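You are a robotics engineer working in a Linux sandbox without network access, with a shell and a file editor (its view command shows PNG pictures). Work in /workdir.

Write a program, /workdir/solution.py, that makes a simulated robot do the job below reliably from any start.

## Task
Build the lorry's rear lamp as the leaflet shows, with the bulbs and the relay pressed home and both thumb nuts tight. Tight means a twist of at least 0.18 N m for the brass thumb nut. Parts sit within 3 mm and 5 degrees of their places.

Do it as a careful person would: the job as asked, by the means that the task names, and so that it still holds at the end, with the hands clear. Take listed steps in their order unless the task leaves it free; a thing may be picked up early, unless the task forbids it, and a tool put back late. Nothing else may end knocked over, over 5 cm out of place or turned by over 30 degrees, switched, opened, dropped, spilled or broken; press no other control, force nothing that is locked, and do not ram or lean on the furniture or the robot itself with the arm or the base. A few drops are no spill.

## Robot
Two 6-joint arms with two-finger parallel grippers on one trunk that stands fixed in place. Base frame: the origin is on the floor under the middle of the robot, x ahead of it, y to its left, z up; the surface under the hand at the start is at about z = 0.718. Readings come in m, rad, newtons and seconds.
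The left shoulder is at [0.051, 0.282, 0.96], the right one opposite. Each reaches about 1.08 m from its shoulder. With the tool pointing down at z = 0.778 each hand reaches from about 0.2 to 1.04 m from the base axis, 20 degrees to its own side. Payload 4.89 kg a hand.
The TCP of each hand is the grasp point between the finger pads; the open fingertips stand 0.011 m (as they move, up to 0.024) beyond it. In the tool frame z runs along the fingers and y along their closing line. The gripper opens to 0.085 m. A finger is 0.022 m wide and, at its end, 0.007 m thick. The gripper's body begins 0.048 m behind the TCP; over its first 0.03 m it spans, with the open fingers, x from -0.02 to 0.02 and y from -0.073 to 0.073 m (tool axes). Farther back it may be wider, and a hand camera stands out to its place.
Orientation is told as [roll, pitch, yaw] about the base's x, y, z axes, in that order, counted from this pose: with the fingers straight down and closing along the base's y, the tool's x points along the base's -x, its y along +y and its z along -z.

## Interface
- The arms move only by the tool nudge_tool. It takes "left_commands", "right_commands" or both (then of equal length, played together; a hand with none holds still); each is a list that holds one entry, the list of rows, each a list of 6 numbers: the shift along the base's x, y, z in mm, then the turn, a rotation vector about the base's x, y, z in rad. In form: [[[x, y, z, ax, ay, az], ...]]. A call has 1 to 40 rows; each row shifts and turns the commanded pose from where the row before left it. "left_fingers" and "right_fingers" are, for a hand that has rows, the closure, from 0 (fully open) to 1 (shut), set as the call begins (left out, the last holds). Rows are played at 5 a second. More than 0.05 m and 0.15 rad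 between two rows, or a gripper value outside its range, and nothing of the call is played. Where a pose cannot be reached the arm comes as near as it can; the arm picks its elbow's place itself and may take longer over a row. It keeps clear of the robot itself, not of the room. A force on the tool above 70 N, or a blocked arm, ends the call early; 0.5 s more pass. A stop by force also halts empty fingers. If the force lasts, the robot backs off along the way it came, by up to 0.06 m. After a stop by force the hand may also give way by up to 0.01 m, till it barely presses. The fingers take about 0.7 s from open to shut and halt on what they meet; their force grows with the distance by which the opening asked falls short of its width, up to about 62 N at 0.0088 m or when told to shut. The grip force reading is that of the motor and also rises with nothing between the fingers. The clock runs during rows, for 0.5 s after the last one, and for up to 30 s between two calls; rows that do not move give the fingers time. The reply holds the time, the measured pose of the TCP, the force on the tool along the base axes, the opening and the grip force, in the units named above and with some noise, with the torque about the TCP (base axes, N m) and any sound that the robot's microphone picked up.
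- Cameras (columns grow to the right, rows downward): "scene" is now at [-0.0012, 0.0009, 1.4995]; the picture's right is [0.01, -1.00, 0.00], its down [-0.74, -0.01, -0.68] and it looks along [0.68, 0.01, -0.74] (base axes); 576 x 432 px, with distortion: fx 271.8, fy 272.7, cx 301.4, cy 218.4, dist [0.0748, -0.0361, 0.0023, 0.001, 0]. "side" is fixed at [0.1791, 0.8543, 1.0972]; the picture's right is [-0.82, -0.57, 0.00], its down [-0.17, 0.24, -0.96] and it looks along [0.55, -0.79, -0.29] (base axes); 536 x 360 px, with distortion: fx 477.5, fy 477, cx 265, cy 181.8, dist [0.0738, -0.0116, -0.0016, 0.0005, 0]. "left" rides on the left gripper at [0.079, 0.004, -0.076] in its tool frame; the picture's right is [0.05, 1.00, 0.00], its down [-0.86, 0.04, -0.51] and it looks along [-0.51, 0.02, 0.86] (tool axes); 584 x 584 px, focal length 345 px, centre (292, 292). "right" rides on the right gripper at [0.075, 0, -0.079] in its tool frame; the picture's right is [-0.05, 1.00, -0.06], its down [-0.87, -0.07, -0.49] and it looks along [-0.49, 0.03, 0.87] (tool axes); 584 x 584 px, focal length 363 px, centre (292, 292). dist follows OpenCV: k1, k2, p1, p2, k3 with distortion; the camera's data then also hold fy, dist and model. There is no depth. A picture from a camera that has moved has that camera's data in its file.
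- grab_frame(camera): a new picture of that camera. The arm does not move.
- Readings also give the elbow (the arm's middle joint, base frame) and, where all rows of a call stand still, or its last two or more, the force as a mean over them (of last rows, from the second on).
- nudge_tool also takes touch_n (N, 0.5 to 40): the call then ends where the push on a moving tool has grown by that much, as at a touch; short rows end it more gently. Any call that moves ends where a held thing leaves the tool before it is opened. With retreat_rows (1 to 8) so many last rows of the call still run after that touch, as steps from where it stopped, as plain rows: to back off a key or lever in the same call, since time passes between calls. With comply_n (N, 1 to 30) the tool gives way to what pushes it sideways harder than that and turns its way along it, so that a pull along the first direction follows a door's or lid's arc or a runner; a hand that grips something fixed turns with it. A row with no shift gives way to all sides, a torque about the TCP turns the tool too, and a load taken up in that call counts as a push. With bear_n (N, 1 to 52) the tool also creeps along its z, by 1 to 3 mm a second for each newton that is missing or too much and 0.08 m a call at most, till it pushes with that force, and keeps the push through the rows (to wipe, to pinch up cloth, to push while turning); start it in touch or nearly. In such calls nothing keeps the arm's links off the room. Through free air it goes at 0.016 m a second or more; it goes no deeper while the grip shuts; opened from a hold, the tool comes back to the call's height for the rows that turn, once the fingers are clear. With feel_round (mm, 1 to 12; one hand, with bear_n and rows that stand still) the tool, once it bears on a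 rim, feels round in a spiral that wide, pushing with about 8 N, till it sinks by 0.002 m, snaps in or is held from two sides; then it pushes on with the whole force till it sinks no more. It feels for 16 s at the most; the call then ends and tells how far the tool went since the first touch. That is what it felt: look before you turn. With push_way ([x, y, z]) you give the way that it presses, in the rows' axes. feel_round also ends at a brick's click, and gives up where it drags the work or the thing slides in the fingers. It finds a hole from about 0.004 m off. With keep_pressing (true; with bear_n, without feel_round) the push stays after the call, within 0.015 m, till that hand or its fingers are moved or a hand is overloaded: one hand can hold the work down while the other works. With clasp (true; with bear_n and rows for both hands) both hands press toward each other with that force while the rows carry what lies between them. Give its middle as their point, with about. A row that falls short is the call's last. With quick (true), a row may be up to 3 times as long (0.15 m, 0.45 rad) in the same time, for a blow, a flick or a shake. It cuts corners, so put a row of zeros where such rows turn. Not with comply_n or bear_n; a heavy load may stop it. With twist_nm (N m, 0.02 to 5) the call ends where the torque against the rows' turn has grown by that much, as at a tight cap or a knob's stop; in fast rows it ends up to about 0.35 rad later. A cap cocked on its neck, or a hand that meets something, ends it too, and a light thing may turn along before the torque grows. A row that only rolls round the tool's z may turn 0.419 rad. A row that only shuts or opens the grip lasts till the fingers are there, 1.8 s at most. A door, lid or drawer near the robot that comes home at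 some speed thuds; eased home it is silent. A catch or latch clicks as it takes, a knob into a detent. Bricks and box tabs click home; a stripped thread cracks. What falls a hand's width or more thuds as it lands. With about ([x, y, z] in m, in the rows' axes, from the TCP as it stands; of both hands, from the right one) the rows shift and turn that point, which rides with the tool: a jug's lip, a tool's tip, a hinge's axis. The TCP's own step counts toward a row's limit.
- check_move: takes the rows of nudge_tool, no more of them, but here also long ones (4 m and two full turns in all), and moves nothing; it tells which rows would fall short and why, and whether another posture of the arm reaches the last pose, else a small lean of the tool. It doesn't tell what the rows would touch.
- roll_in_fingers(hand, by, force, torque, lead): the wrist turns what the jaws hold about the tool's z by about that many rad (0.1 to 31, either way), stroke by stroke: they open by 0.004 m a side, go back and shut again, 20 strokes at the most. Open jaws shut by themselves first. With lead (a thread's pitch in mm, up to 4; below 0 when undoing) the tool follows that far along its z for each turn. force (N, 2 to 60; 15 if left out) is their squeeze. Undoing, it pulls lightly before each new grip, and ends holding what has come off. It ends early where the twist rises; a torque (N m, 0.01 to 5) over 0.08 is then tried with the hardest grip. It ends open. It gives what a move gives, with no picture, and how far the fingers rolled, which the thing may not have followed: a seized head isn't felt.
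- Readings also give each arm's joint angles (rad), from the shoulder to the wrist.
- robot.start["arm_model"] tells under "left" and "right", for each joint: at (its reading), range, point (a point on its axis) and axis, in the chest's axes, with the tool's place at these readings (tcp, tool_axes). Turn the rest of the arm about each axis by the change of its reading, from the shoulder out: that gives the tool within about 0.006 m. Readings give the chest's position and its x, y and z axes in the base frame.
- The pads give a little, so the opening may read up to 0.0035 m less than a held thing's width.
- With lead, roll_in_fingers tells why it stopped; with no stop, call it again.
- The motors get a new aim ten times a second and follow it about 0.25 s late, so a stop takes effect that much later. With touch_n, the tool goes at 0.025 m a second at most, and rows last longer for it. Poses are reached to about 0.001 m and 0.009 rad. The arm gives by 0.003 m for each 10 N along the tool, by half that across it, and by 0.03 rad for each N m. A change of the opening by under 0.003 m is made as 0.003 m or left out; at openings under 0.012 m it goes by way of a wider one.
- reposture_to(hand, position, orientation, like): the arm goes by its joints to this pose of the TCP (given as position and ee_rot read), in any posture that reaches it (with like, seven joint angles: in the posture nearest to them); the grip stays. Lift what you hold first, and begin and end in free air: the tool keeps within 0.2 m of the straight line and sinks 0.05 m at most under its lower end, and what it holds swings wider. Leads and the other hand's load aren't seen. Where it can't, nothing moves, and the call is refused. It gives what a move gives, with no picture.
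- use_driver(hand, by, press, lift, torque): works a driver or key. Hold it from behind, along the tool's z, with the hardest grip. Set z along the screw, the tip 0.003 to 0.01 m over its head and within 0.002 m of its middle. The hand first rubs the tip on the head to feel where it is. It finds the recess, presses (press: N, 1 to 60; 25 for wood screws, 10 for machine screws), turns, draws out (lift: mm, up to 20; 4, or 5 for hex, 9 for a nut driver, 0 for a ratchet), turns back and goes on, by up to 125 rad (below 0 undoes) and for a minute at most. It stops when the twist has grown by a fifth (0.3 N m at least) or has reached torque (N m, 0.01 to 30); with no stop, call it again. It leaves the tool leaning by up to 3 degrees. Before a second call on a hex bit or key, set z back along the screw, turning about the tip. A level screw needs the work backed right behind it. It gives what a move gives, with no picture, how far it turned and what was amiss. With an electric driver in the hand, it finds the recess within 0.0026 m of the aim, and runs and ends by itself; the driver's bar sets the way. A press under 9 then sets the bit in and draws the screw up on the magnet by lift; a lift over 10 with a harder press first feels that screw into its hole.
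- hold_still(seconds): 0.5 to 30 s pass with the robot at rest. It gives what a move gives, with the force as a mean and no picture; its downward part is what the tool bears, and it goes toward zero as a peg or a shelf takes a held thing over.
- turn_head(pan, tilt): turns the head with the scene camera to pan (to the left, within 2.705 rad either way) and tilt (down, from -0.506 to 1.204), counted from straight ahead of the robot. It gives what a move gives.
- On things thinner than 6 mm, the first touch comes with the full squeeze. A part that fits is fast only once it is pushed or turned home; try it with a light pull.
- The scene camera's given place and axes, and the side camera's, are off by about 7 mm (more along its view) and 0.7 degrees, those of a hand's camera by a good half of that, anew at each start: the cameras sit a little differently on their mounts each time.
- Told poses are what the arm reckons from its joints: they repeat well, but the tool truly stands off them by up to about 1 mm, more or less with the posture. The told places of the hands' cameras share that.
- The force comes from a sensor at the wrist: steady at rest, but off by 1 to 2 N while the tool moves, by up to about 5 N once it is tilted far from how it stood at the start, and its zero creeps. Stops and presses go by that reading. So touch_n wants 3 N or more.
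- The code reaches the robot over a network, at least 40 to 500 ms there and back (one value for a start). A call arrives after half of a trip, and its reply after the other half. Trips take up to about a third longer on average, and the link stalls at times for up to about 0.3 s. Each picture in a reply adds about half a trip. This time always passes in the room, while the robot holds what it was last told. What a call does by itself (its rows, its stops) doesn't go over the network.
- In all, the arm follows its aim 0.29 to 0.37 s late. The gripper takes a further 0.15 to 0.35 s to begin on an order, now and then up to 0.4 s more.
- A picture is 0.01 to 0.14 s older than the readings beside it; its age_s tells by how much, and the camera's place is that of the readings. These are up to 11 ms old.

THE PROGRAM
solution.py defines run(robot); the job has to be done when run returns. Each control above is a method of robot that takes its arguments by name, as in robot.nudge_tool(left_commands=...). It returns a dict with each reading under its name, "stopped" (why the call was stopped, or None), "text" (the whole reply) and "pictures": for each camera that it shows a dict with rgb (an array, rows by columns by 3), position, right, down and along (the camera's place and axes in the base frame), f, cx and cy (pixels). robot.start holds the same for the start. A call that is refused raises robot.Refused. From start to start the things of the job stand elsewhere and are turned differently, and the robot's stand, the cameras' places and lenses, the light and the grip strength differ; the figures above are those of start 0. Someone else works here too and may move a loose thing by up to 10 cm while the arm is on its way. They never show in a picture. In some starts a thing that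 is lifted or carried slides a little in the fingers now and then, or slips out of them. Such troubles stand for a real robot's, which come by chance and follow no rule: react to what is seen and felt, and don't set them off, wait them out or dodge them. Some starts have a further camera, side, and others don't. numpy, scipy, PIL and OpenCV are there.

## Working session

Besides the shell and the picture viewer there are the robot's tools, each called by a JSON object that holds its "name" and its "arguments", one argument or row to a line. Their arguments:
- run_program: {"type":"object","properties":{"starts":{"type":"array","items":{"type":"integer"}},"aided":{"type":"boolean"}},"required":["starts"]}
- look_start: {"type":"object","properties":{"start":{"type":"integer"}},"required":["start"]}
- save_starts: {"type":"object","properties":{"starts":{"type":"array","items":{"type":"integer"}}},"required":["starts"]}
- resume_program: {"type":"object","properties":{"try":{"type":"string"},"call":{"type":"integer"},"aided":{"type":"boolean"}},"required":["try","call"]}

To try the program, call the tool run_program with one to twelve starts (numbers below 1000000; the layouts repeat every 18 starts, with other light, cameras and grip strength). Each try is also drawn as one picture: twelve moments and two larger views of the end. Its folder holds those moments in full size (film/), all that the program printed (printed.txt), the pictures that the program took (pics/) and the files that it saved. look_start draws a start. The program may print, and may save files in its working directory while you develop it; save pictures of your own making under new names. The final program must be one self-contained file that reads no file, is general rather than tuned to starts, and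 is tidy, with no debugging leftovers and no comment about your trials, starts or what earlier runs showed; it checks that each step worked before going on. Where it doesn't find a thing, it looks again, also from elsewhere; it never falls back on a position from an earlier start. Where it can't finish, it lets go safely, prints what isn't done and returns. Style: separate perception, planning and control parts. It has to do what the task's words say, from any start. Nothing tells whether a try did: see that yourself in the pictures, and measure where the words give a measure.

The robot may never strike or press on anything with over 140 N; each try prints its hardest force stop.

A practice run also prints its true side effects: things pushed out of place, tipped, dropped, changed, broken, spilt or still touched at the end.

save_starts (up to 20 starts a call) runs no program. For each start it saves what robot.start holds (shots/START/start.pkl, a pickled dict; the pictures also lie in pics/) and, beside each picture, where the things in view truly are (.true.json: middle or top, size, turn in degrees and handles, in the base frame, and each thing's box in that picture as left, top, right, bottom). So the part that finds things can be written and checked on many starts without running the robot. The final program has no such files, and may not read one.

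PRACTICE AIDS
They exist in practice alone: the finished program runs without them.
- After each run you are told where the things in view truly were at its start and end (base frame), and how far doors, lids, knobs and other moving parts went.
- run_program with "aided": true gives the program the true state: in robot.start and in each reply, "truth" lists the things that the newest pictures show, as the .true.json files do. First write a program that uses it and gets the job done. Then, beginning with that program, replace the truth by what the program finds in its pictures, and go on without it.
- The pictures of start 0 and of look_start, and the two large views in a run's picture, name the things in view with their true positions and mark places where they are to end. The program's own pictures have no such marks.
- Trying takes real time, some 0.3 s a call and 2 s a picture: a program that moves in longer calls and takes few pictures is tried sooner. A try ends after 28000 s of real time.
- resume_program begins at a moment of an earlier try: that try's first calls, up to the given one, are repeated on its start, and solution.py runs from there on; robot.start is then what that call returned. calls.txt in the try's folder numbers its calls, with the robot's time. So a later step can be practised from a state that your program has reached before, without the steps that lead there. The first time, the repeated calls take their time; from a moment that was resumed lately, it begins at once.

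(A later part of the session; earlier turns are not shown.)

```bash
cd /workdir && cat src/a_head.py src/b_shapes.py src/c_edges.py
```

```text
"""Builds the lorry's rear lamp: reflectors, bulbs, lenses, bezel, thumb nuts, relay.

The file has five parts: geometry and the kit's shapes, perception, planning, control and the job.
Lengths are metres; the kit's drawings are in millimetres and are scaled to the kit as it is seen.
"""
import functools
import itertools
from collections import namedtuple

import cv2
import numpy as np
from scipy import ndimage, optimize
from scipy.spatial.transform import Rotation

MM = 0.001
DEG = np.pi / 180
EX, EY, EZ = np.eye(3)


# ======================================================================================
# Geometry
# ======================================================================================

def unit(v):
    return v / np.maximum(np.linalg.norm(v, axis=-1, keepdims=True), 1e-12)


def norm(v):
    return float(np.linalg.norm(v))


def cross(a, b):
    return np.array([a[1] * b[2] - a[2] * b[1], a[2] * b[0] - a[0] * b[2], a[0] * b[1] - a[1] * b[0]])


def flat(v):
    return np.asarray(v) * [1, 1, 0]


def heading(angle):
    return np.array([np.cos(angle), np.sin(angle), 0.0])


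def bearing(v):
    return float(np.arctan2(v[1], v[0]))


def wrap(angle):
    return (angle + np.pi) % (2 * np.pi) - np.pi


def turn(rotvec):
    return cv2.Rodrigues(np.asarray(rotvec, float))[0]


def rotvec_of(matrix):
    return Rotation.from_matrix(matrix).as_rotvec()


def angle_between(a, b):
    return float(np.arctan2(norm(cross(a, b)), np.dot(a, b)))


def swing(a, b):
    """The smallest rotation that takes direction a to direction b."""
    axis = cross(a, b)
    if norm(axis) < 1e-9:
        axis = cross(a, EX if abs(a[0]) < 0.9 else EY)
    return turn(unit(axis) * angle_between(a, b))


class Pose:
    """A place p and axes R (columns)."""

    def __init__(self, p=(0, 0, 0), R=np.eye(3)):
        self.p, self.R = np.array(p, float), np.array(R, float)

    x = property(lambda self: self.R[:, 0])
    y = property(lambda self: self.R[:, 1])
    z = property(lambda self: self.R[:, 2])

    def __matmul__(self, other):
        return Pose(self.p + self.R @ other.p, self.R @ other.R)

    def inverse(self):
        return Pose(-self.R.T @ self.p, self.R.T)

    def to_world(self, points):
        return np.asarray(points) @ self.R.T + self.p

    def to_local(self, points):
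        return (np.asarray(points) - self.p) @ self.R

    def shifted(self, by):
        return Pose(self.p + by, self.R)

    def turned(self, R, about=None):
        about = self.p if about is None else about
        return Pose(about + R @ (self.p - about), R @ self.R)


# ======================================================================================
# The kit and the hand as shapes
# ======================================================================================

def ring(radius, z, x=0.0, y=0.0, count=48):
    a = np.linspace(0, 2 * np.pi, count + 1)
    return np.column_stack([x + radius * np.cos(a), y + radius * np.sin(a), np.full(count + 1, float(z))])


def lathe(*profile):
    return np.vstack([ring(radius, z) for radius, z in profile])


def block(xs, ys, zs):
    return np.array(list(itertools.product(xs, ys, zs)), float)


def oblong(x, y, half_x, half_y, z):
    return np.array([(x + i * half_x, y + j * half_y, z) for i, j in ((-1, -1), (1, -1), (1, 1), (-1, 1), (-1, -1))])


def rounded_block(half_x, half_y, low, high, radius):
    ball = unit(block((-1, -0.4, 0, 0.4, 1), (-1, -0.4, 0, 0.4, 1), (-1, -0.4, 0, 0.4, 1)))
    core = np.array([half_x, half_y, (high - low) / 2]) - radius
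    return np.vstack([corner * core + radius * ball[(ball * corner >= 0).all(1)]
                      for corner in block((-1, 1), (-1, 1), (-1, 1))]) + EZ * (low + high) / 2


def inside_hull(hull, uv, margin):
    """Which pixels lie deeper than the margin inside a convex polygon."""
    sides = unit(np.roll(hull, -1, 0) - hull)
    inward = np.column_stack([-sides[:, 1], sides[:, 0]])
    return (uv @ inward.T - (hull * inward).sum(1)).min(1) > margin


class Shape:
    """Convex solids, which give a silhouette, and marks: edge lines that show from the side they face."""

    def __init__(self, size, solids=(), marks=(), middle=(0, 0, 0)):
        self.solids = [np.asarray(solid, float) * size for solid in solids]
        self.marks = [(np.asarray(line, float) * size, facing) for line, facing in marks]
        self.middle = np.array(middle, float) * size

    def edge_points(self, pose, view, spacing):
        """Points about `spacing` pixels apart on the edges, and the edges' directions, in the shape's axes."""
        eye = pose.to_local(view.eye.p)
        lines, hulls = [], []
        for solid in self.solids:
            uv = view.project(pose.to_world(solid))
            order = cv2.convexHull(uv.astype(np.float32), returnPoints=False)[:, 0]
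            hulls.append(uv[order])
            lines.append(solid[np.r_[order, order[0]]])
        lines += [line for line, facing in self.marks if unit(eye - line.mean(0)) @ facing > 0.12]
        points, directions = [np.zeros((0, 3))], [np.zeros((0, 3))]
        for index, line in enumerate(lines):
            uv = view.project(pose.to_world(line))
            length = np.r_[0, np.cumsum(np.minimum(np.linalg.norm(np.diff(uv, axis=0), axis=1), 900) + 1e-9)]
            at = np.interp(np.arange(spacing / 2, length[-1], spacing), length, np.arange(len(line)))
            piece = np.minimum(at.astype(int), len(line) - 2)
            along = line[piece + 1] - line[piece]
            here = line[piece] + along * (at - piece)[:, None]
            keep = np.full(len(here), True)
            if index < len(hulls) and len(hulls) > 1:
                pixels = view.project(pose.to_world(here))
                for hull in hulls[:index] + hulls[index + 1:]:
                    keep &= ~inside_hull(hull, pixels, 0.0)
            points.append(here[keep])
            directions.append(unit(along[keep]))
        return np.vstack(points), np.vstack(directions)


class Solid:
    """A box, or a cylinder along z, by the pose of its middle and its half sizes."""

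    def __init__(self, pose, half, is_round=False):
        self.pose, self.half, self.is_round = pose, np.array(half, float), is_round
        self.top = pose.p[2] + np.abs(pose.R[2]) @ self.half

    @classmethod
    def box(cls, extents, size=1.0):
        return cls(Pose(np.mean(extents, 1) * size), np.ptp(extents, axis=1) * size / 2)

    @classmethod
    def cylinder(cls, radius, heights, size, at=(0, 0)):
        return cls(Pose(np.r_[at, np.mean(heights)] * size), np.r_[radius, radius, np.ptp(heights) / 2] * size, True)

    def placed(self, frame, margin=0.0):
        return Solid(frame @ self.pose, self.half + margin, self.is_round)

    def corners(self):
        rim = ring(1, 0, count=12)[:-1] if self.is_round else block((-1, 1), (-1, 1), (0,))
        return self.pose.to_world(np.vstack([rim - EZ, rim + EZ]) * self.half)


class Obstacles:
    """Solids to keep clear of."""

    def __init__(self, solids):
        self.p, self.R = (np.array([getattr(solid.pose, key) for solid in solids]) for key in "pR")
        self.half, self.is_round, self.top = (np.array([getattr(solid, key) for solid in solids])
                                              for key in ("half", "is_round", "top"))

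    def distances(self, points, above=-np.inf):
        """Each point's distance from the nearest solid whose top is above that height; below zero inside one."""
        middle = points.mean(0)
        reach = np.linalg.norm(points - middle, axis=1).max()
        outside = np.abs(np.einsum("si,sij->sj", middle - self.p, self.R)) - self.half
        near = (np.linalg.norm(np.maximum(outside, 0), axis=1) < reach + 0.05) & (self.top > above)
        if not near.any():
            return np.full(len(points), 0.05)
        q, is_round = np.abs((points - self.p[near, None]) @ self.R[near]), self.is_round[near]
        q[is_round, :, 0], q[is_round, :, 1] = np.hypot(q[is_round, :, 0], q[is_round, :, 1]), 0
        q -= self.half[near, None]
        return (np.sqrt((np.maximum(q, 0) ** 2).sum(-1)) + np.minimum(q.max(-1), 0)).min(0)


OPEN = 0.085
TOOL_DOWN = np.diag([-1.0, 1.0, -1.0])


def fingertip(opening):
    """How far the fingertips stand beyond the TCP."""
    return np.sqrt(0.05715 ** 2 - (opening / 2 - 0.0056) ** 2) - 0.0332


def finger_sections(opening):
    """Cross-sections of one finger from its tip to the palm: z, half width, inner y, outer y in tool axes."""
    half, tip = opening / 2, fingertip(opening)
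    drawn = MM * np.array([(0, 11, 0, 7.5), (-8, 11, 0, 11), (-37, 11, 0, 14), (-39, 19.5, 0, 16), (-46, 19.5, -2, 32)])
    return np.vstack([drawn + [tip, 0, half, half], (-0.085, 0.0195, 0.008, 0.052 + half / 2)])


def hand_pieces(opening, margin=0.0012):
    """Convex pieces that cover the fingers and the palm, in tool axes."""
    slices = [block((-x - margin, x + margin), (inner - margin, outer + margin), (z + margin,))
              for z, x, inner, outer in finger_sections(opening)]
    fingers = [np.vstack(pair) * [1, side, 1] for pair in zip(slices, slices[1:]) for side in (1, -1)]
    return fingers + [block((-0.022, 0.022), (-0.05, 0.05), (-0.085, -0.055))]


SOCKETS = [(-80, 24), (0, 24), (80, 24)]
LENS_COLOURS = ["amber", "red", "white"]
STUDS = [(-146.5, 24), (146.5, 24)]
RELAY_SOCKET = (40, -42)
RACK_HOLES = [(-250, -35), (-250, 24), (-250, 83)]
POCKET = (340, 140)
TABLE = ((-1500, 1500), (-1500, 1500), (-100, -24))
BOARD = ((-390, 390), (-96, 204), (-24, -15))
RACK = ((-266.5, -233.5), (-52, 100), (-15, 1))
POCKET_BLOCK = ((320, 360), (120, 160), (-15, 0))
PLATE = ((-165, 165), (-66, 66), (-15, 0))
RIBS = [((x - 5, x + 5), (125, 185), (-15, -5)) for x in (-80, 80)]
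RELAY_BLOCK = ((22, 58), (-60, -24), (0, 8))
SOCKET_TOP, STUD_TOP, RELAY_SEAT = 19, 27, 8
GLOBE, BULB_TOP, RELAY_TOP, BLADES = 34, 47, 30, 11
LEAFLET_SLOPE = 60 * DEG


Grip = namedtuple("Grip", "pose width cost")


def grips_across(size, width, height, limits, pads, leans=(0, 12, 24, 35, 45, 55, 90, 135, 180), spins=(0,)):
    """Grips that close squarely across a part's axis at about this height, with the hand leaning off that axis.

    `pads` lists how far the fingertips reach past the axis and how far they are set aside towards the part's top.
    They stay within the limits of height. A grip's pose is that of the tool in the part's axes.
    """
    grips = []
    for spin, lean, (depth, aside) in itertools.product(spins, np.union1d(leans, np.negative(leans)) * DEG, pads):
        R = turn(EZ * spin * DEG) @ turn(EY * lean) @ TOOL_DOWN
        tip = EZ * height * size + R @ [aside if lean > 0 else -aside, 0, depth] * MM
        corner = 0.011 * abs(np.sin(lean))
        if np.cos(lean) > 0.1:
            tip[2] = max(tip[2], limits[0] * size + corner)
        elif np.cos(lean) < -0.1:
            tip[2] = min(tip[2], limits[1] * size - corner)
        cost = 0.15 * (pads[0][0] - depth) + 0.06 * abs(aside) + 0.5 * max(5 - abs(depth), 0) ** 2
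        grips.append(Grip(Pose(tip - R[:, 2] * fingertip(width * size), R), width * size, cost))
    return grips


def grips_along(rest, size):
    """Grips from above and from end to end, for a bulb that lies against something."""
    grips = []
    for skew, aside in ((0, 0), (0, 4), (0, -4), (12, -4), (-12, 4), (24, -5), (-24, 5)):
        width = (14.2 + 33.5 * np.cos(skew * DEG) + 7 * abs(np.sin(skew * DEG))) * size
        over = rest.inverse() @ Pose(R=turn(EZ * (skew - 90) * DEG))
        place = (aside * MM, 13 * size - width / 2, 3 * MM + fingertip(width))
        grips += [Grip(over @ Pose(place, turn(EZ * spin) @ TOOL_DOWN), width, 1.5) for spin in (0, np.pi)]
    return grips


class Kind:
    """One kind of part. Its origin is the middle of its foot, and z is its axis.

    `body` lists the solids that it fills. `tilts` are the angles between its axis and the vertical at which it
    rests on a level surface, the usual one first, and `yaws` are those at which it then looks different.
    A turn about its axis by `symmetry` degrees leaves it as it was.
    """

    def __init__(self, name, shape, body, grips, tilts, yaws=range(0, 360, 30), symmetry=15):
        self.name, self.shape, self.body, self.grips, self.tilts, self.yaws = name, shape, body, grips, tilts, yaws
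        self.spins = [Pose(R=turn(EZ * spin * DEG)) for spin in range(0, 360, symmetry)]
        self.is_round = all(solid.is_round for solid in body)
        self.points = np.vstack([solid.corners() for solid in body])
        self.radius = np.linalg.norm(self.points - shape.middle, axis=1).max()
        self.height = self.points[:, 2].max()

    def middle(self, pose):
        return pose.to_world(self.shape.middle)

    def resting(self, R, floor=np.zeros(3)):
        """The pose with these axes whose lowest point is on the floor and whose middle is over that point of it."""
        return Pose(floor - flat(R @ self.shape.middle) - EZ * (self.points @ R[2]).min(), R)

    def can_rest(self, pose):
        return np.isclose(angle_between(pose.z, EZ) / DEG, (0, *self.tilts), atol=1).any()

    def rests(self, tilts, yaws=None):
        return [self.resting(turn(EZ * yaw * DEG) @ turn(EY * tilt * DEG))
                for tilt in tilts for yaw in ([0] if self.is_round and tilt % 180 == 0 else yaws or self.yaws)]


class Kit:
    """The kit's shapes at one scale.

    The housing's origin is the middle of its plate's top, with x to the right and y away from the robot;
    the board with its racks is drawn as it lies under the housing at the start.
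    """

    def __init__(self, scale):
        self.scale = scale
        self.mm = size = scale * MM

        def drums(*steps):
            return [Solid.cylinder(radius, heights, size) for radius, heights in steps]

        def faces(way, *rings):
            return [(ring(*circle), way * EZ) for circle in rings]

        self.housing = Shape(size, [rounded_block(165, 66, -15, 0.2, 2.4)],
                             faces(1, *[(8.25, SOCKET_TOP, *at) for at in SOCKETS])
                             + [(oblong(*RELAY_SOCKET, 18, 18, RELAY_SEAT), EZ)])

        shape = Shape(size, [lathe((24.9, 0), (24.9, 24.6), (24.2, 25.8))],
                      faces(1, (23.4, 26)) + faces(0.135, (10.6, 1.5)) + faces(-1, (10.6, 0), (24.9, 0)), (0, 0, 20))
        grips = grips_across(size, 49.6, 16, (3, 23), [(10, 0), (6, 4)])
        self.reflector = Kind("reflector", shape, drums((25, (0, 26))), grips, (0, 180, 90))

        shape = Shape(size, [lathe((31.5, 0), (31.5, 3.5)), lathe((27.5, 3.5), (27.5, 52.2), (21.5, 55.6))],
                      faces(0.2, (10, 56.2), (20, 56.2)) + faces(-1, (25.5, 0), (31.5, 0)), (0, 0, 40))
        grips = grips_across(size, 55, 34, (8, 53), [(14, 0), (6, 4)])
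        self.lens = Kind("lens", shape, drums((31.5, (0, 4)), (27.5, (4, 56))), grips, (0, 180, 94.5))

        shape = Shape(size, [lathe((13, 5), (13, 14.6))],
                      faces(1, (13, 14.6), (3, 14.8)) + faces(-1, (9, 0), (3, 0), (13, 5)), (0, 0, 10))
        grips = grips_across(size, 26, 10, (3.5, 12.5), [(6, 0), (6, 4), (6, -4)])
        self.nut = Kind("thumb nut", shape, drums((9, (0, 5)), (13, (5, 15))), grips, (0, 180, 90))

        globe = lathe((7.5, 19), (11.5, 26.5), (13, GLOBE), (11.5, 41), (7, 45.5), (1, BULB_TOP))
        self.globe = Shape(size, [globe], middle=(0, 0, GLOBE))
        shape = Shape(size, [globe, lathe((5.5, 0), (7.5, 2), (7.5, 19.5))],
                      faces(99, (7.5, 19)) + faces(-99, (7.5, 19)), (0, 0, GLOBE))
        grips = grips_across(size, 25.2, GLOBE, (0, 99), [(8, 0), (8, 4), (7.5, -4), (6, -5), (4.5, 0), (3, 0)],
                             (0, 25, 35, 45, 55, 80, 100))
        grips += grips_across(size, 15, 7, (-9, 99), [(4.5, 0)], (55, 80, 100, 125))
        self.bulb = Kind("bulb", shape, drums((6.7, (0, BULB_TOP)), (11, (26, 41)), (12.4, (32, 36))), grips, (80, 172))
        self.bulb.grips += grips_along(self.bulb.rests(self.bulb.tilts)[0], size)

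        cube = rounded_block(14, 14, 0, RELAY_TOP, 2)
        blades = [((x - dx, x + dx), (y - dy, y + dy), (-BLADES, 0))
                  for x, y, dx, dy in ((-7.5, 2, 0.5, 3.15), (7.5, 2, 0.5, 3.15), (0, -7.5, 3.15, 0.5))]
        self.blades = Shape(size, [block(*blade) for blade in blades])
        body = [Solid.box(box, size) for box in [((-14, 14), (-14, 14), (0, RELAY_TOP))] + blades]
        grips = grips_across(size, 28, 17, (3.5, 27), [(9, 0), (4, 0), (-4, 0)], spins=(0, 90, 180, 270))
        shape = Shape(size, [cube], middle=(0, 0, 15))
        self.relay = Kind("relay", shape, body, grips, (90, 180, 0), range(0, 90, 18), 360)

        tab = np.array([(114, -13.5, 10), (160, -13.5, 10), (160, 13.5, 10), (114, 13.5, 10)])
        marks = faces(1, *[(radius, 10, x) for x, _ in SOCKETS for radius in (28.8, 34.2)],
                      *[(4.4, 10, x) for x, _ in STUDS]) + [(tab, EZ), (tab * [-1, 1, 1], EZ)]
        body = [Solid.cylinder(36, (0, 10), size, (x, 0)) for x, _ in SOCKETS]
        body.append(Solid.box(((-160, 160), (-13.5, 13.5), (0, 10)), size))
        grips = grips_across(size, 72, 5, (-1, 10), [(6, 4), (3, 4)], (0, 10, 20, 30), range(-45, 46, 15))
        self.bezel = Kind("bezel", Shape(size, [], marks, (0, 0, 5)), body, grips, (0,), range(0, 180, 4), 180)


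# ======================================================================================
# Perception: pictures and the fitting of shapes to their edges
# ======================================================================================

def sample(image, uv):
    """Bilinear look-up at pixel places of any array shape; zero outside the image."""
    places = np.ascontiguousarray(uv, np.float32).reshape(-1, 2)
    count = len(places)
    places = np.pad(places, ((0, -count % 1024 or 1024 * (count == 0)), (0, 0)))
    values = cv2.remap(image, places.reshape(-1, 1024, 2), None, cv2.INTER_LINEAR)
    return values.reshape((-1,) + image.shape[2:])[:count].reshape(np.shape(uv)[:-1] + image.shape[2:])


def blur(image, sigma):
    return cv2.GaussianBlur(image, (0, 0), sigma) if sigma else image


def edge_field(rgb):
    """Sharp edges as (cos 2a, sin 2a) of their normal's angle a, near length 1 whatever their contrast."""
    r, g, b = np.moveaxis(rgb.astype(np.float32), 2, 0)
    xx = xy = yy = 0
    for channel in ((r + g + b) / 3, (r - b) / 2, (2 * g - r - b) / 4):
        band = blur(channel, 0.9) - 0.8 * blur(channel, 3.0)
        gx, gy = (cv2.Scharr(band, cv2.CV_32F, i, 1 - i) / 32 for i in (1, 0))
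        grain = np.hypot(np.percentile(np.hypot(gx, gy)[:len(gx) // 2], 40), 0.15) ** 2
        xx, xy, yy = xx + gx * gx / grain, xy + gx * gy / grain, yy + gy * gy / grain
    strength = (xx + yy).astype(np.float32)
    peak = cv2.dilate(strength, cv2.getStructuringElement(cv2.MORPH_ELLIPSE, (5, 5)))
    return (np.dstack([xx - yy, 2 * xy]) / (peak + 30)[..., None]).astype(np.float32)


class View:
    """One picture with its camera. `clear` is 1 where the hand's own fingers don't hide the room."""

    def __init__(self, picture, mount_error=Pose(), tool=None, opening=None):
        self.rgb = np.ascontiguousarray(picture["rgb"])
        axes = np.array([picture["right"], picture["down"], picture["along"]], float).T
        self.told = Pose(picture["position"], Rotation.from_matrix(axes).as_matrix())
        self.eye = self.told @ mount_error
        self.f = np.array([picture["f"], picture.get("fy", picture["f"])], float)
        self.centre = np.array([picture["cx"], picture["cy"]]) - 0.5
        self.distortion = picture.get("dist")
        self.tool, self.opening = tool, opening
        self.clear = np.zeros(self.rgb.shape[:2], np.uint8)
        self._edges = {}
        self.mask_hand()

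    def mask_hand(self):
        self.clear[3:-3, 3:-3] = 1
        if self.tool is not None:
            for piece in hand_pieces(self.opening):
                self.hide(self.tool.to_world(piece))

    def hide(self, points):
        """Leaves out the part of the picture that the hull of these points covers."""
        points = points[self.depth(points) > 0.01]
        if len(points) > 2:
            hull = cv2.convexHull(np.clip(self.project(points), -9000, 9000).round().astype(np.int32))
            cv2.fillConvexPoly(self.clear, hull, 0)

    def depth(self, points):
        return (points - self.eye.p) @ self.eye.z

    def project(self, points):
        q = self.eye.to_local(points)
        xy = q[..., :2] / np.maximum(q[..., 2:], 1e-4)
        if self.distortion is not None:
            r2 = np.minimum((xy * xy).sum(-1, keepdims=True), 2.5)
            xy = xy * (1 + self.distortion[0] * r2 + self.distortion[1] * r2 * r2)
        return xy * self.f + self.centre

    def sees(self, points):
        return sample(self.clear, self.project(points)) > 0

    def colours(self, points):
        return sample(self.rgb, self.project(points)).astype(np.float32)

    def edges(self, spread=0.0):
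        if spread not in self._edges:
            self._edges[spread] = (blur(self.edges(), spread) * np.float32(np.hypot(1, spread)) if spread
                                   else edge_field(self.rgb))
        return self._edges[spread]


class Outline:
    """The visible edges of a shape in one view: points in the room, their pixels and picture normals."""

    def __init__(self, shape, pose, view, spacing=2.5, whole=False):
        local, along = shape.edge_points(pose, view, spacing)
        points = pose.to_world(local)
        uv = view.project(points)
        tangent = unit(view.project(pose.to_world(local + 1e-4 * along)) - uv)
        keep = np.full(len(uv), True) if whole else sample(view.clear, uv) > 0
        self.view, self.share = view, keep.mean() if len(keep) else 0.0
        self.points, self.uv = points[keep], uv[keep]
        self.normal = tangent[keep][:, ::-1] * [1, -1]
        nx, ny = self.normal.T
        self.code = np.stack([nx * nx - ny * ny, 2 * nx * ny], -1).astype(np.float32)

    def evidence(self, uv, spread=0.0):
        return (sample(self.view.edges(spread), uv) * self.code).sum(-1)

    def support(self, evidence):
        """The mean evidence in the direction of edge that has the least, so that stripes don't pass for a part."""
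        weights = np.exp(2 * self.code @ ring(1, 0, count=6)[:-1, :2].T).astype(np.float32)
        return (evidence @ (weights / weights.sum(0))).min(-1)

    def pull(self):
        """Pixels along the normal for each metre that a point moves along the base axes."""
        eye = self.view.eye
        q = eye.to_local(self.points)
        n = self.normal * self.view.f
        return np.column_stack([n, -(n * q[:, :2]).sum(1) / q[:, 2]]) / q[:, 2:] @ eye.R.T


def match(shape, pose, views):
    """How well the pictures' edges bear the shape out, from about 0 to 1."""
    lines = [line for line in (Outline(shape, pose, view) for view in views) if line.share > 0.25]
    if not lines:
        return 0.0
    scores = [line.support(line.evidence(line.uv)) for line in lines]
    return float(np.average(scores, weights=[line.share for line in lines]))


def explained(shape, pose, views):
    """How much of the pictures' edges the shape accounts for."""
    return sum((line.evidence(line.uv) - 0.15).sum() for line in (Outline(shape, pose, view) for view in views))


def scan(shape, pose, views, shifts, spread=1.0, spacing=5.0):
    """The match for each of many small shifts of the pose."""
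    total, weight = np.zeros(len(shifts)), np.full(len(shifts), 0.2)
    for view in views:
        line = Outline(shape, pose, view, spacing, whole=True)
        if len(line.uv):
            slopes = np.array([view.project(line.points + MM * axis) - line.uv for axis in np.eye(3)]) / MM
            uv = (shifts.astype(np.float32) @ slopes.reshape(3, -1).astype(np.float32)).reshape(len(shifts), -1, 2)
            uv += line.uv.astype(np.float32)
            seen = sample(view.clear, uv)
            total += line.support(line.evidence(uv, spread) * seen)
            weight += seen.mean(1)
    return total / weight


def freedoms(shifts=(), turns=()):
    """Ways in which a fit may move a pose; each vector's length is how far it is expected to."""
    return np.array([np.r_[v, 0, 0, 0] for v in shifts] + [np.r_[0, 0, 0, v] for v in turns], float).T


def solve_on_edges(lines, jacobian, state, window):
    """One robust step for unknowns with unit priors: each outline point goes to its likeliest edge."""
    offsets = np.arange(-2.5 * window - 1, 2.5 * window + 1.1, 1.0)
    profile = np.hstack([line.evidence(line.uv + offsets[:, None, None] * line.normal) for line in lines]).T
    before, here, after = profile[:, :-2], profile[:, 1:-1], profile[:, 2:]
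    height = np.where((here >= before) & (here > after) & (here > 0.1), here, 0)
    place = offsets[1:-1] + np.clip(0.5 * (after - before) / np.maximum(2 * here - before - after, 1e-6), -0.5, 0.5)
    rows, step = np.arange(len(profile)), np.zeros(len(state))
    for width in window * np.array([1.0, 0.8, 0.6, 0.5]):
        miss = place - (jacobian @ step)[:, None]
        liking = height / (1 + (miss / width) ** 2)
        best = liking.argmax(1)
        weighted = jacobian.T * liking[rows, best] ** 2 / (1 + window ** 2)
        step = np.linalg.solve(weighted @ jacobian + np.eye(len(state)), weighted @ place[rows, best] - state)
    return step


def fit(shape, pose, views, free, windows=(3.0, 2.0, 1.3, 1.0), about=None):
    """Moves the pose within its freedoms until the outline lies on the edges. Gives the pose and its match."""
    start, state = pose, np.zeros(free.shape[1])
    about = pose.to_world(shape.middle) if about is None else about
    for window in windows:
        lines = [line for line in (Outline(shape, pose, view) for view in views) if len(line.uv) > 8]
        if not lines:
            return pose, 0.0
        pulls, points = np.vstack([line.pull() for line in lines]), np.vstack([line.points for line in lines])
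        jacobian = np.hstack([pulls, np.cross(points - about - (free @ state)[:3], pulls)]) @ free
        state = state + solve_on_edges(lines, jacobian, state, window)
        twist = free @ state
        pose = start.turned(turn(twist[3:]), about).shifted(twist[:3])
    return pose, match(shape, pose, views)


def lattice(*reaches):
    """All sums of steps along the given (direction, reach, step) triples."""
    runs = [np.outer(np.arange(-int(reach / step), int(reach / step) + 1) * step, way) for way, reach, step in reaches]
    total = np.zeros((1, 3))
    for run_ in runs:
        total = (total[:, None] + run_[None]).reshape(-1, 3)
    return total


def likeliest(shape, guesses, views, shifts, spread=1.0, spacing=5.0):
    """Each guess at its best shift, the best match first."""
    scans = [(scan(shape, guess, views, shifts, spread, spacing), guess) for guess in guesses]
    return [guess.shifted(shifts[scores.argmax()]) for scores, guess in sorted(scans, key=lambda found: -found[0].max())]


def search(shape, guesses, views, shifts, free, spread=1.0, spacing=5.0):
    """Scans round each guess, fits the best few and gives the best pose with its match."""
    fits = [fit(shape, pose, views, free(pose) if callable(free) else free)
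            for pose in likeliest(shape, guesses, views, shifts, spread, spacing)[:3]]
    return max(fits, key=lambda found: found[1])
```

```bash
cd /workdir && cat src/d_site.py src/e_parts.py
```

```text
# ======================================================================================
# Perception: the housing, and the hand cameras' true mounts
# ======================================================================================

def floor_grid(frame, xs, ys, step):
    """Points of a level grid in a frame, as an image with the frame's y along its rows."""
    x, y = np.meshgrid(np.arange(*xs, step), np.arange(*ys, step))
    return frame.to_world(np.stack([x, y, np.zeros_like(x)], -1))


def spot_housing(view, height):
    """The dark housing on its wooden board in a wide picture: a rough pose and how well it matches."""
    step, best = 0.004, (None, -1.0)
    local = floor_grid(Pose(), (-0.42, 0.42), (-0.14, 0.2), step) / (0.97 * MM)

    def within(box):
        return ((local[..., :2] > [box[0][0], box[1][0]]) & (local[..., :2] < [box[0][1], box[1][1]])).all(-1)

    pattern = np.dstack([within(BOARD) & ~within(PLATE), ~within(PLATE)]).astype(np.float32)
    for yaw in np.arange(-120, -59, 1.5) * DEG:
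        frame = Pose((0.7, 0, height), turn(EZ * yaw))
        grid = floor_grid(frame, (-0.8, 0.8), (-0.45, 0.5), step)
        red, green, blue = np.moveaxis(np.log(view.colours(grid) + 25), 2, 0)
        warm = np.clip(2 * (red - blue - np.median(red - blue)), 0, 1)
        light = np.clip(1 + 2 * (green - np.median(green)), 0, 1)
        scores = cv2.matchTemplate(np.dstack([warm, light]), pattern, cv2.TM_CCOEFF_NORMED)
        _, score, _, (column, row) = cv2.minMaxLoc(scores)
        if score > best[1]:
            best = Pose(grid[row, column] + frame.R @ [0.42, 0.14, 0], frame.R), score
    return best


def housing_in(view, kit, guess, reach):
    """The housing as one picture alone shows it."""
    ray = unit(guess.p - view.eye.p)
    guesses = [guess.turned(turn(EZ * yaw * DEG)).shifted(ray * depth * MM)
               for yaw in (-3, -1.5, 0, 1.5, 3) for depth in range(-30, 31, 6)]
    shifts = lattice((guess.x, reach, 2.5 * MM), (guess.y, reach, 2.5 * MM))
    pose, _ = search(kit.housing, guesses, [view], shifts, freedoms(0.02 * np.eye(3), 0.03 * np.eye(3)),
                     spread=2.5, spacing=12)
    return fit(kit.housing, pose, [view], freedoms(0.02 * np.eye(3), 0.03 * np.eye(3)))


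def calibrate(views, guess):
    """Finds the one camera mount, housing pose and kit scale that explain all pictures of the housing.

    Gives the mount's error, the pose, the scale and each picture's match.
    """
    kit = Kit(0.97)
    sigma = np.r_[[0.01] * 3, [0.02] * 3, [0.1] * 3, 0.2, 0.1]

    def unpack(state):
        v = state * sigma
        return Pose(v[:3], turn(v[3:6])), guess.turned(turn(EZ * v[9])).shifted(v[6:9]), kit.scale * (1 + v[10])

    def misses(state, lines, drawn):
        mount, pose, scale = unpack(state)
        for view in views:
            view.eye = view.told @ mount
        return np.concatenate([((line.view.project(pose.to_world(points * scale)) - line.uv) * line.normal).sum(1)
                               for line, points in zip(lines, drawn)])

    alone = [(view, *housing_in(view, kit, guess, 0.04)) for view in views]
    alone = [(Outline(kit.housing, pose, view, 10), pose) for view, pose, score in alone if score > 0.4]
    if len(alone) < 4:
        return Pose(), guess, kit.scale, np.zeros(len(views))
    drawn = [pose.to_local(line.points) / kit.scale for line, pose in alone]
    state = np.zeros(len(sigma))
    for loss in ("soft_l1", "cauchy"):
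        state = optimize.least_squares(misses, state, args=([line for line, _ in alone], drawn), loss=loss).x
    for window in (3.0, 2.0, 1.3, 1.0, None):
        mount, pose, scale = unpack(state)
        shape = Kit(scale).housing
        for view in views:
            view.eye = view.told @ mount
            view.mask_hand()
        if window:
            lines = [Outline(shape, pose, view) for view in views]
            drawn = [pose.to_local(line.points) / scale for line in lines]
            jacobian = np.column_stack([misses(state + 1e-4 * way, lines, drawn) / 1e-4 for way in np.eye(len(state))])
            state = state + solve_on_edges(lines, jacobian, state, window)
    return mount, pose, scale, np.array([match(shape, pose, [view]) for view in views])


class Place:
    """Where a part comes to rest. The other figures are heights above that pose.

    The part enters its seat at `rim`, is safely in below `inside`, is let go at `release` and is fast at `home`.
    The bezel meets a second rim at `ledge`.
    """

    def __init__(self, pose, rim=0.01, inside=0.05, release=0.0, home=0.0, ledge=None):
        self.pose, self.rim, self.inside, self.release, self.home, self.ledge = pose, rim, inside, release, home, ledge

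    def at(self, height):
        return self.pose.shifted(EZ * height)


class Site:
    """The table as far as it is known: the board, the housing on it, the things round them and the kit's parts."""

    def __init__(self, frame, kit):
        self.frame, self.housing, self.kit = frame, frame, kit
        self.parts = ([Part(kit.bezel)] + [Part(kit.lens, colour) for colour in LENS_COLOURS] + [Part(kit.relay, "blue")]
                      + [Part(kind) for kind in [kit.reflector] * 3 + [kit.nut] * 2 + [kit.bulb] * 3])
        behind_board = self.at(0, BOARD[1][1], TABLE[2][1]) @ Pose(R=turn(EX * LEAFLET_SLOPE))
        self.others = [Solid.box(((-280, 280), (0, 330), (-200, 0)), MM).placed(behind_board)]
        self.bench = [Solid.box(box, kit.mm).placed(frame) for box in [TABLE, BOARD, RACK, POCKET_BLOCK] + RIBS]
        self.body = ([Solid.box(box, kit.mm) for box in (PLATE, RELAY_BLOCK)]
                     + [Solid.cylinder(10.4, (0, SOCKET_TOP), kit.mm, at) for at in SOCKETS]
                     + [Solid.cylinder(3, (0, STUD_TOP), kit.mm, at) for at in STUDS])

        def seats(spots, rest, **heights):
            return [Place(self.at(*spot, rest), **{name: (z - rest) * kit.mm for name, z in heights.items()})
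                    for spot in spots]

        self.seats = {kit.reflector: seats(SOCKETS, 0, rim=SOCKET_TOP, inside=11),
                      kit.bulb: seats(SOCKETS, 2.5, rim=SOCKET_TOP, inside=7.5, release=10, home=0.5),
                      kit.lens: seats(SOCKETS, 0, rim=26, inside=16),
                      kit.bezel: seats(SOCKETS[1:2], 4, rim=56, ledge=STUD_TOP, inside=9),
                      kit.nut: seats(STUDS, 20.7, rim=STUD_TOP, inside=24.5, home=14),
                      kit.relay: seats([RELAY_SOCKET], 15.5, rim=RELAY_SEAT + BLADES, inside=17.6, home=RELAY_SEAT + 0.5)}
        self.holders = {kit.bulb: [self.at(*hole, -12) for hole in RACK_HOLES], kit.relay: [self.at(*POCKET)]}
        self.cradle = self.at(0, np.mean(RIBS[0][1]), RIBS[0][2][1])

    def move_housing(self, pose):
        """Notes the housing's new pose, and moves its seats and what is in them along."""
        motion, self.housing = pose @ self.housing.inverse(), pose
        for thing in itertools.chain(*self.seats.values(), (part for part in self.parts if part.seated)):
            thing.pose = motion @ thing.pose

    def sockets(self, kind):
        """The poses at which something holds a part of this kind upright."""
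        seated = [seat.at(height) for seat in self.seats[kind] for height in {0, seat.home}]
        return self.holders.get(kind, []) + seated

    def at(self, x, y, z=0):
        """The pose at these millimetres of the kit's drawing."""
        return Pose(self.frame.to_world(np.r_[x, y, z] * self.kit.mm), self.frame.R)

    def floor(self, points):
        """The points of the table, the board or the housing's plate that lie under these."""
        height = self.at(0, 0, TABLE[2][1]).p[2]
        for frame, (xs, ys, zs) in ((self.frame, BOARD), (self.housing, PLATE)):
            q = frame.to_local(points)[..., :2] / self.kit.mm
            over = ((q > (xs[0], ys[0])) & (q < (xs[1], ys[1]))).all(-1)
            height = np.where(over, frame.p[2] + zs[1] * self.kit.mm, height)
        return flat(points) + height[..., None] * EZ

    def obstacles(self, without=None):
        return Obstacles(self.bench + self.others + [solid.placed(self.housing) for solid in self.body]
                         + [solid for part in self.parts if part is not without for solid in part.solids()])

    def skyline(self):
        """Obstacles that hold wherever the loose parts are."""
        return Obstacles(self.others + [Solid.box((*TABLE[:2], (-100, 56)), self.kit.mm).placed(self.frame)])


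def housing_near(site, views, reach):
    """The housing's pose if the pictures show it within about this reach of where it last was, or else None."""
    for view, part in itertools.product(views, site.parts):
        for solid in part.solids() if part.seated else ():
            view.hide(solid.corners())
    pose, free = site.housing, freedoms([0.005 * EX, 0.005 * EY], [0.03 * EZ])
    for span, step, spread in ((reach, 0.003, 2.5), (0.006, 0.001, 1.0)):
        guesses = [pose.turned(turn(yaw)) for yaw in lattice((EZ, 4 * span, 8 * step))]
        shifts = lattice((EX, span, step), (EY, span, step))
        pose, score = search(site.kit.housing, guesses, views, shifts, free, spread, 5 * spread)
    return pose if score > 0.45 else None


def find_leaflet(site, views):
    """The leaflet on its stand behind the board, as a solid."""
    sheet = Shape(MM, [], [(oblong(0, 150, 210, 150, 0), EZ)], (0, 100, 0))
    foot = site.at(0, BOARD[1][1] + 30)
    guesses = [foot @ Pose(R=turn(EZ * yaw * DEG) @ turn(EX * LEAFLET_SLOPE)) for yaw in range(-8, 9)]
    free = freedoms([0.01 * EX, 0.01 * EY], [0.02 * EZ])
    pose, _ = search(sheet, guesses, views, lattice((foot.x, 0.08, 0.004), (foot.y, 0.04, 0.003)), free, 2.0, 15)
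    return Solid.box(((-215, 215), (-10, 310), (-200, 5)), MM).placed(pose)


def find_cloth(site, view):
    """The teal cloth that lies beside the board, as slices: low ones to its hem and high ones within."""
    step = 0.012
    grid = floor_grid(site.at(0, 0, TABLE[2][1]), (-0.8, 0.8), (-0.35, 0.35), step)
    red, green, blue = np.moveaxis(np.log(view.colours(grid + 0.015 * EZ) + 10), 2, 0)
    teal = (green - red - np.median(green - red) > 0.25) & (np.abs(green - blue - np.median(green - blue)) < 0.25)
    inward = ndimage.distance_transform_edt(ndimage.binary_opening(ndimage.binary_closing(teal), iterations=2))
    solids = []
    for inset, height in ((0, 0.025), (2, 0.065)):
        for row, columns in ndimage.find_objects(ndimage.label(inward > inset, [[0] * 3, [1] * 3, [0] * 3])[0]):
            cells = grid[row, columns][0]
            solids.append(Solid(Pose(cells.mean(0), site.frame.R), (len(cells) * step / 2, step / 2, height)))
    return solids


# ======================================================================================
# Perception: the loose parts
# ======================================================================================

CONVINCING = {"reflector": 0.19, "bulb": 0.16, "lens": 0.25, "bezel": 0.25, "thumb nut": 0.3, "relay": 0.2}


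class Part:
    """One part of the kit: its kind, its colour if that matters, and its pose (None while that isn't known)."""

    def __init__(self, kind, colour=None):
        self.kind, self.colour = kind, colour
        self.pose, self.seated = None, False

    middle = property(lambda self: self.kind.middle(self.pose))

    def solids(self):
        return [solid.placed(self.pose, 0 if self.seated else MM) for solid in self.kind.body] if self.pose else []

    def is_in(self, seat):
        skews = [norm(rotvec_of(self.pose.R.T @ (seat.pose @ spin).R)) for spin in self.kind.spins]
        skew = angle_between(self.pose.z, EZ) if self.kind.is_round else min(skews)
        off = self.middle - self.kind.middle(seat.pose)
        return norm(flat(off)) < 3 * MM and seat.home - 2.5 * MM < off[2] < 3 * MM and skew < 5 * DEG


def best_views(views, point, radius, count, obstacles=None):
    """Those views that show this point and what lies round it, the nearest and steepest first."""
    def shows(view):
        if view.depth(point) < 0.05 or not view.sees(point):
            return False
        sight = point + np.arange(0.012, 0.16, 0.008)[:, None] * unit(view.eye.p - point)
        return obstacles is None or obstacles.distances(sight).min() > 0

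    def merit(view):
        way = view.eye.p - point
        return view.sees(point + ring(radius, 0, count=12)).mean() ** 2 * unit(way)[2] / norm(way)

    return list(itertools.islice(filter(shows, sorted(views, key=merit, reverse=True)), count))


def mask_lenses(site, part, view):
    """Leaves the fitted lenses out of a view, as far as they stand taller than this part."""
    top = part.pose.to_world(part.kind.points)[:, 2].max()
    for lens in site.parts:
        if lens.seated and lens.kind is site.kit.lens and top < lens.pose.p[2] + lens.kind.height:
            view.hide(np.maximum(lens.solids()[-1].corners(), (-np.inf, -np.inf, top)))
    return view


def colour_at(point, reach, views):
    """The name of the colour that the pictures show round this point."""
    points = point + lattice(*[(axis, reach, 0.45 * reach) for axis in (EX, EY, EZ)])
    pixels = np.vstack([view.colours(points)[view.sees(points)] for view in views] + [np.zeros((1, 3))])
    hue, saturation, _ = cv2.cvtColor(np.float32([[np.median(pixels, axis=0)]]), cv2.COLOR_RGB2HSV)[0, 0]
    if 190 < hue < 270 and saturation > 0.25:
        return "blue"
    if saturation < 0.48:
        return "white"
    return "amber" if 14 < hue < 70 else "other" if 70 <= hue < 330 else "red"


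def has_colour(kit, part, pose, views):
    """Whether a part at this pose shows its own colour. Brass does so from some sides only, a bulb's cap from none."""
    if part.kind in (kit.nut, kit.bulb):
        is_brass = any(colour_at(kit.nut.middle(pose), 0.005, [view]) == "amber" for view in views)
        return is_brass == (part.kind is kit.nut)
    return part.colour in (None, colour_at(part.kind.middle(pose), 0.007, views))


def along_stripes(kit, pose, views, turns):
    """Turns a bulb about its globe until its axis runs along the streaks of light on its cap."""
    across, up = np.meshgrid(np.arange(-6.5, 6.6, 0.25), np.arange(4, 16.1, 0.25))
    turns, start, state = np.array(turns).T, pose, np.zeros(len(turns))
    for _ in range(3):
        normal, right = np.eye(len(state)), -state
        for view in views:
            front = unit(np.cross(pose.z, np.cross(view.eye.p - pose.p, pose.z)))
            side = np.cross(front, pose.z)
            points = pose.p + kit.mm * np.dstack([across, np.sqrt(7.6 ** 2 - across ** 2), up]) @ [side, front, pose.z]
            if view.sees(points).all() and abs(unit(view.eye.p - pose.p) @ pose.z) < 0.8:
                rise, slope = (g[3:-3, 3:-3] for g in np.gradient(blur(view.colours(points).mean(2), 1.5)))
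                skew = -(rise * slope).sum() / ((slope * slope).sum() + 1)
                weight = min(60 * (slope * slope).sum() / (((rise + skew * slope) ** 2).sum() + 1), 4000)
                effect = front @ turns
                normal, right = normal + weight * np.outer(effect, effect), right + weight * skew * effect
        state = state + np.linalg.solve(normal, right)
        pose = start.turned(turn(turns @ state), kit.bulb.middle(start))
    return pose


def tumbling(kind, pose):
    """The axes about which a part's turning shows."""
    return [pose.x, pose.y] if kind.is_round else [pose.x, pose.y, pose.z]


def loose(kind, pose):
    return freedoms(0.004 * np.eye(3), [0.15 * axis for axis in tumbling(kind, pose)])


def is_possible(site, kind, pose):
    """Whether a part at this pose is neither sunk into the bench nor one of those that are fitted already."""
    points = pose.to_world(kind.points[kind.points[:, 2] > -MM])
    twins = [other for other in site.parts if other.seated and other.kind is kind]
    return ((points - site.floor(points))[:, 2].min() > -6 * MM
            and all(norm(twin.middle - kind.middle(pose)) > 0.012 for twin in twins))


def fit_part(kit, kind, pose, views, shifts, turns):
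    pose, score = fit(kind.shape, pose, views, freedoms(shifts, turns))
    if kind is kit.bulb and len(turns):
        pose, _ = fit(kit.globe, along_stripes(kit, pose, views, turns), views, freedoms(shifts), (2.0, 1.3, 1.0))
    return pose, score


def refine(site, kind, pose, views):
    """Fits a part from a near guess; where it is all but flat on the surface or in a socket, it is taken to be so."""
    kit = site.kit
    pose, score = fit_part(kit, kind, pose, views, 0.005 * np.eye(3), [0.15 * axis for axis in tumbling(kind, pose)])
    middle = kind.middle(pose)
    if kind.is_round:
        tilt = min(kind.tilts, key=lambda t: abs(t * DEG - angle_between(pose.z, EZ))) * DEG
        onto = swing(pose.z, heading(bearing(pose.z)) * np.sin(tilt) + EZ * np.cos(tilt))
    else:
        onto = swing(max(np.vstack([pose.R.T, -pose.R.T]), key=lambda axis: axis[2]), EZ)
    tidy = [Pose(socket.p, swing(pose.z, EZ) @ pose.R) for socket in site.sockets(kind) if pose.z[2] > 0.8]
    tidy += [kind.resting(onto @ pose.R, site.floor(middle))] * int(norm(rotvec_of(onto)) < (10 if kind is kit.bulb else 25) * DEG)
    for level in tidy:
        if norm(kind.middle(level) - middle) < 6 * MM:
            turns = [] if kind.is_round and abs(level.z[2]) > 0.99 else [0.15 * EZ]
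            level, level_score = fit_part(kit, kind, level, views, [0.004 * EX, 0.004 * EY], turns)
            if level_score > (0.6 if kind is kit.bulb else 0.82) * score:
                return level, level_score
    return pose, score


def blades_seen(kit, pose, view):
    """The evidence for the relay's blades, as far as its case doesn't hide them."""
    line = Outline(kit.blades, pose, view)
    case = cv2.convexHull(view.project(pose.to_world(kit.relay.shape.solids[0])).astype(np.float32))[:, 0]
    hidden = inside_hull(case, line.uv, -3) & (pose.to_local(view.eye.p)[2] > 0)
    return (line.evidence(line.uv, 1.0) - 0.15)[~hidden & (pose.to_local(line.points)[:, 2] < -MM)].sum()


def label_seen(kit, pose, view):
    """The evidence for the short and the long line of print on the relay's top."""
    top = floor_grid(Pose(EZ * RELAY_TOP), (-12, 12.1), (-8, 8.1), 0.5)
    x, y, points = top[..., 0], top[..., 1], pose.to_world(top * kit.mm)
    if unit(view.eye.p - points[0, 0]) @ pose.z < 0.35 or not view.sees(points).all():
        return 0.0
    lines = np.float32((np.abs(np.abs(y) - 2.5) < 1.6) & (np.abs(x) < np.where(y > 0, 4.5, 10)))
    likeness = cv2.matchTemplate(blur(view.colours(points)[..., 0], 1.5), blur(lines, 1.5)[3:-3, 3:-3], cv2.TM_CCOEFF_NORMED)
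    return 100 * (max(likeness.max(), 0.4) - 0.6)


def right_way_round(site, pose, views):
    """Turns the relay's all but cubic case the way that its blades and label show. Gives its pose and match."""
    kit = site.kit

    def merit(at):
        points = at.to_world(kit.relay.points)
        sunk = max(0, (site.floor(points) - points)[:, 2].max() / MM - 3)
        return sum(blades_seen(kit, at, view) + label_seen(kit, at, view) for view in views) - 5 * sunk - norm(at.R - pose.R)

    ways = [pose.turned(pose.R @ way @ pose.R.T, kit.relay.middle(pose))
            for way in Rotation.create_group("O").as_matrix()]
    return max((refine(site, kit.relay, way, views) for way in ways), key=lambda found: merit(found[0]))


def pin_down(site, kind, guess, views):
    """Fits a part from a rough guess, also where it leans on an edge. Gives its pose and match."""
    about, starts = kind.middle(guess), [guess]
    leans = [heading(angle) * 14 * DEG for angle in np.arange(8) * np.pi / 4]
    if kind is site.kit.bulb:
        leans = [EZ * yaw * DEG for yaw in range(20, 360, 20)]
        starts.append(guess.turned(turn(cross(EZ, guess.z) * 18 * DEG), about))
    elif kind is site.kit.bezel:
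        leans = lattice((EZ, 2.5 * DEG, 1.2 * DEG), (guess.y, 10 * DEG, 3.2 * DEG))
        starts = [guess.shifted(guess.x * x * site.kit.mm) for x, _ in SOCKETS]
    guesses = starts + [start.turned(turn(lean), about) for start in starts for lean in leans]
    ray = unit(views[0].eye.p - about)
    shifts = lattice((EX, 4.6 * MM, 1.5 * MM), (EY, 4.6 * MM, 1.5 * MM), (ray, 0.0121, 0.003))
    pose, _ = search(kind.shape, guesses, views, shifts, functools.partial(loose, kind))
    return refine(site, kind, pose, views)


def any_way_up(site, kind, near, views):
    """The likeliest fits of a part that lies somehow within a few centimetres of this point."""
    turns = [turn(EZ * yaw) @ turn(EY * tilt) for tilt in np.arange(0, 181, 20) * DEG
             for yaw in np.linspace(0, 2 * np.pi, 1 + round(15 * np.sin(tilt)), endpoint=False)]
    shifts = lattice((EX, 0.025, 0.003), (EY, 0.025, 0.003), (unit(views[0].eye.p - near), 0.021, 0.005))
    guesses = likeliest(kind.shape, [Pose(near - R @ kind.shape.middle, R) for R in turns], views, shifts, 2.0, 7.0)
    guesses = [fit(kind.shape, guess, views, loose(kind, guess), (4.0, 2.5, 1.5))[0] for guess in guesses]
    guesses.sort(key=lambda guess: -explained(kind.shape, guess, views))
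    end_for_end = guesses[0] @ Pose(EZ * kind.height, turn(EX * np.pi))
    return [refine(site, kind, guess, views) for guess in guesses[:6] + [end_for_end]]


def look_into(site, kind, guess, views):
    """Fits a part that may have tumbled from the guess; an unlike pose needs more evidence. Gives its pose and match."""
    def merit(found):
        as_expected = found[0].z @ guess.z > 0.85
        return is_possible(site, kind, found[0]) * explained(kind.shape, found[0], views) * (1.25 if as_expected else 1)

    fits = [pin_down(site, kind, guess, views)]
    if kind is not site.kit.bezel:
        fits += [found for found in any_way_up(site, kind, kind.middle(guess), views) if merit(found) > 1.2 * merit(fits[0])]
    pose, score = max(fits, key=merit)
    if kind is site.kit.relay:
        pose, score = right_way_round(site, pose, views)
    return pose, score * is_possible(site, kind, pose)


def examine(site, part, views):
    """A part's pose as close views show it, or None if they don't show it near where it was thought to be."""
    kind = part.kind
    pose, score = look_into(site, kind, part.pose, [mask_lenses(site, part, view) for view in views])
    enough = (18 if kind.can_rest(pose) else 42) * (0.8 if pose.z @ part.pose.z > 0.85 else 1)
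    is_seen = score > CONVINCING[kind.name] and explained(kind.shape, pose, views) > enough
    return pose if is_seen and has_colour(site.kit, part, pose, views) else None


def sightings(site, kind, views, tiles, guesses):
    """Rough poses at which the pictures may show a part of this kind, the likeliest first."""
    square = lattice((site.frame.x, 0.049, 0.003), (site.frame.y, 0.049, 0.003))
    side, found = round(len(square) ** 0.5), []
    for tile in tiles:
        shown, shifts = best_views(views, tile, 0.065, 2), site.floor(tile + square) - tile
        poses = [guess.shifted(tile) for guess in guesses]
        scores = np.array([scan(kind.shape, pose, shown, shifts, 1.8, 7.0) for pose in poses])
        best = scores.max(0)
        peaks = (ndimage.maximum_filter(best.reshape(side, side), 11).ravel() == best) & (best > 0.04)
        found += [(best[i], poses[scores[:, i].argmax()].shifted(shifts[i])) for i in np.flatnonzero(peaks)]
    return [pose for _, pose in sorted(found, key=lambda sighting: -sighting[0])]


def shine(pose, views):
    """The contrast on a bulb's cap, from 0 to 1."""
    points = pose.to_world(lattice((EX, 0.005, 0.001), (EY, 0.005, 0.001), (EZ, 0.006, 0.002)) + 0.01 * EZ)
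    dark, light = np.array([np.percentile(view.colours(points).mean(1), (8, 92)) for view in views]).T
    return float(np.median((light - dark) / (light + 10)))


def candidates(site, parts, views, tiles, thorough=False):
    """Searches the tiles for these parts, all of one kind. Gives poses, the likeliest first, with the parts they suit.

    A thorough search also finds what lies another way up or on top of something.
    """
    kit, kind, obstacles, spots, fits = site.kit, parts[0].kind, site.obstacles(), [], []
    holders = site.holders.get(kind, [])
    lifts = (0, 10, 24, 56) if thorough else (np.ptp(RIBS[0][2]) * (kind is kit.bezel),)
    tilts = kind.tilts if thorough else kind.tilts[:1]
    rests = [rest.shifted(EZ * lift * kit.mm) for rest in kind.rests(tilts) for lift in lifts]
    for guess in holders + sightings(site, kind, views, tiles, rests):
        spot = kind.middle(guess)
        is_taken = obstacles.distances(spot[None])[0] < -2 * MM or any(norm(spot - other) < 0.012 for other in spots)
        if is_taken or (site.floor(spot)[2] > site.housing.p[2] - MM and not thorough):
            continue
        shown = best_views(views, spot, kind.radius, 3, obstacles)
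        if not shown or not (kind is kit.bulb or any(has_colour(kit, part, guess, shown) for part in parts)):
            continue
        pose, score = (look_into if thorough else pin_down)(site, kind, guess, shown)
        if score > 0.8 * CONVINCING[kind.name]:
            if kind is kit.bulb:
                score = (0.5 + shine(pose, shown)) * explained(kind.shape, pose, shown) / len(shown)
            suited = [part for part in parts if has_colour(kit, part, pose, shown)]
            fits.append((score * (1 if kind.can_rest(pose) else 0.75), pose, suited))
        spots.append(spot)
        if len(spots) > len(holders) + 16:
            break
    return [(pose, suited) for _, pose, suited in sorted(fits, key=lambda found: -found[0]) if suited]


def find_parts(site, parts, views, tiles, thorough):
    """Notes where these parts, all of one kind, are likely to be."""
    for pose, suited in candidates(site, parts, views, tiles, thorough):
        part = next((part for part in suited if not part.pose), None)
        if part and site.obstacles().distances(part.kind.middle(pose)[None])[0] > -2 * MM:
            part.pose = pose


def seen_at(kit, kind, pose, view):
    """Whether one picture shows a part within about two millimetres of this pose."""
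    shape = kit.globe if kind is kit.bulb else kind.shape
    ray = unit(kind.middle(pose) - view.eye.p)
    across = unit(cross(ray, view.eye.y))
    found, score = fit(shape, pose, [view], freedoms([0.002 * across, 0.002 * cross(ray, across)]))
    return score > 0.6 * CONVINCING[kind.name] and norm(found.p - pose.p) < 2.2 * MM
```

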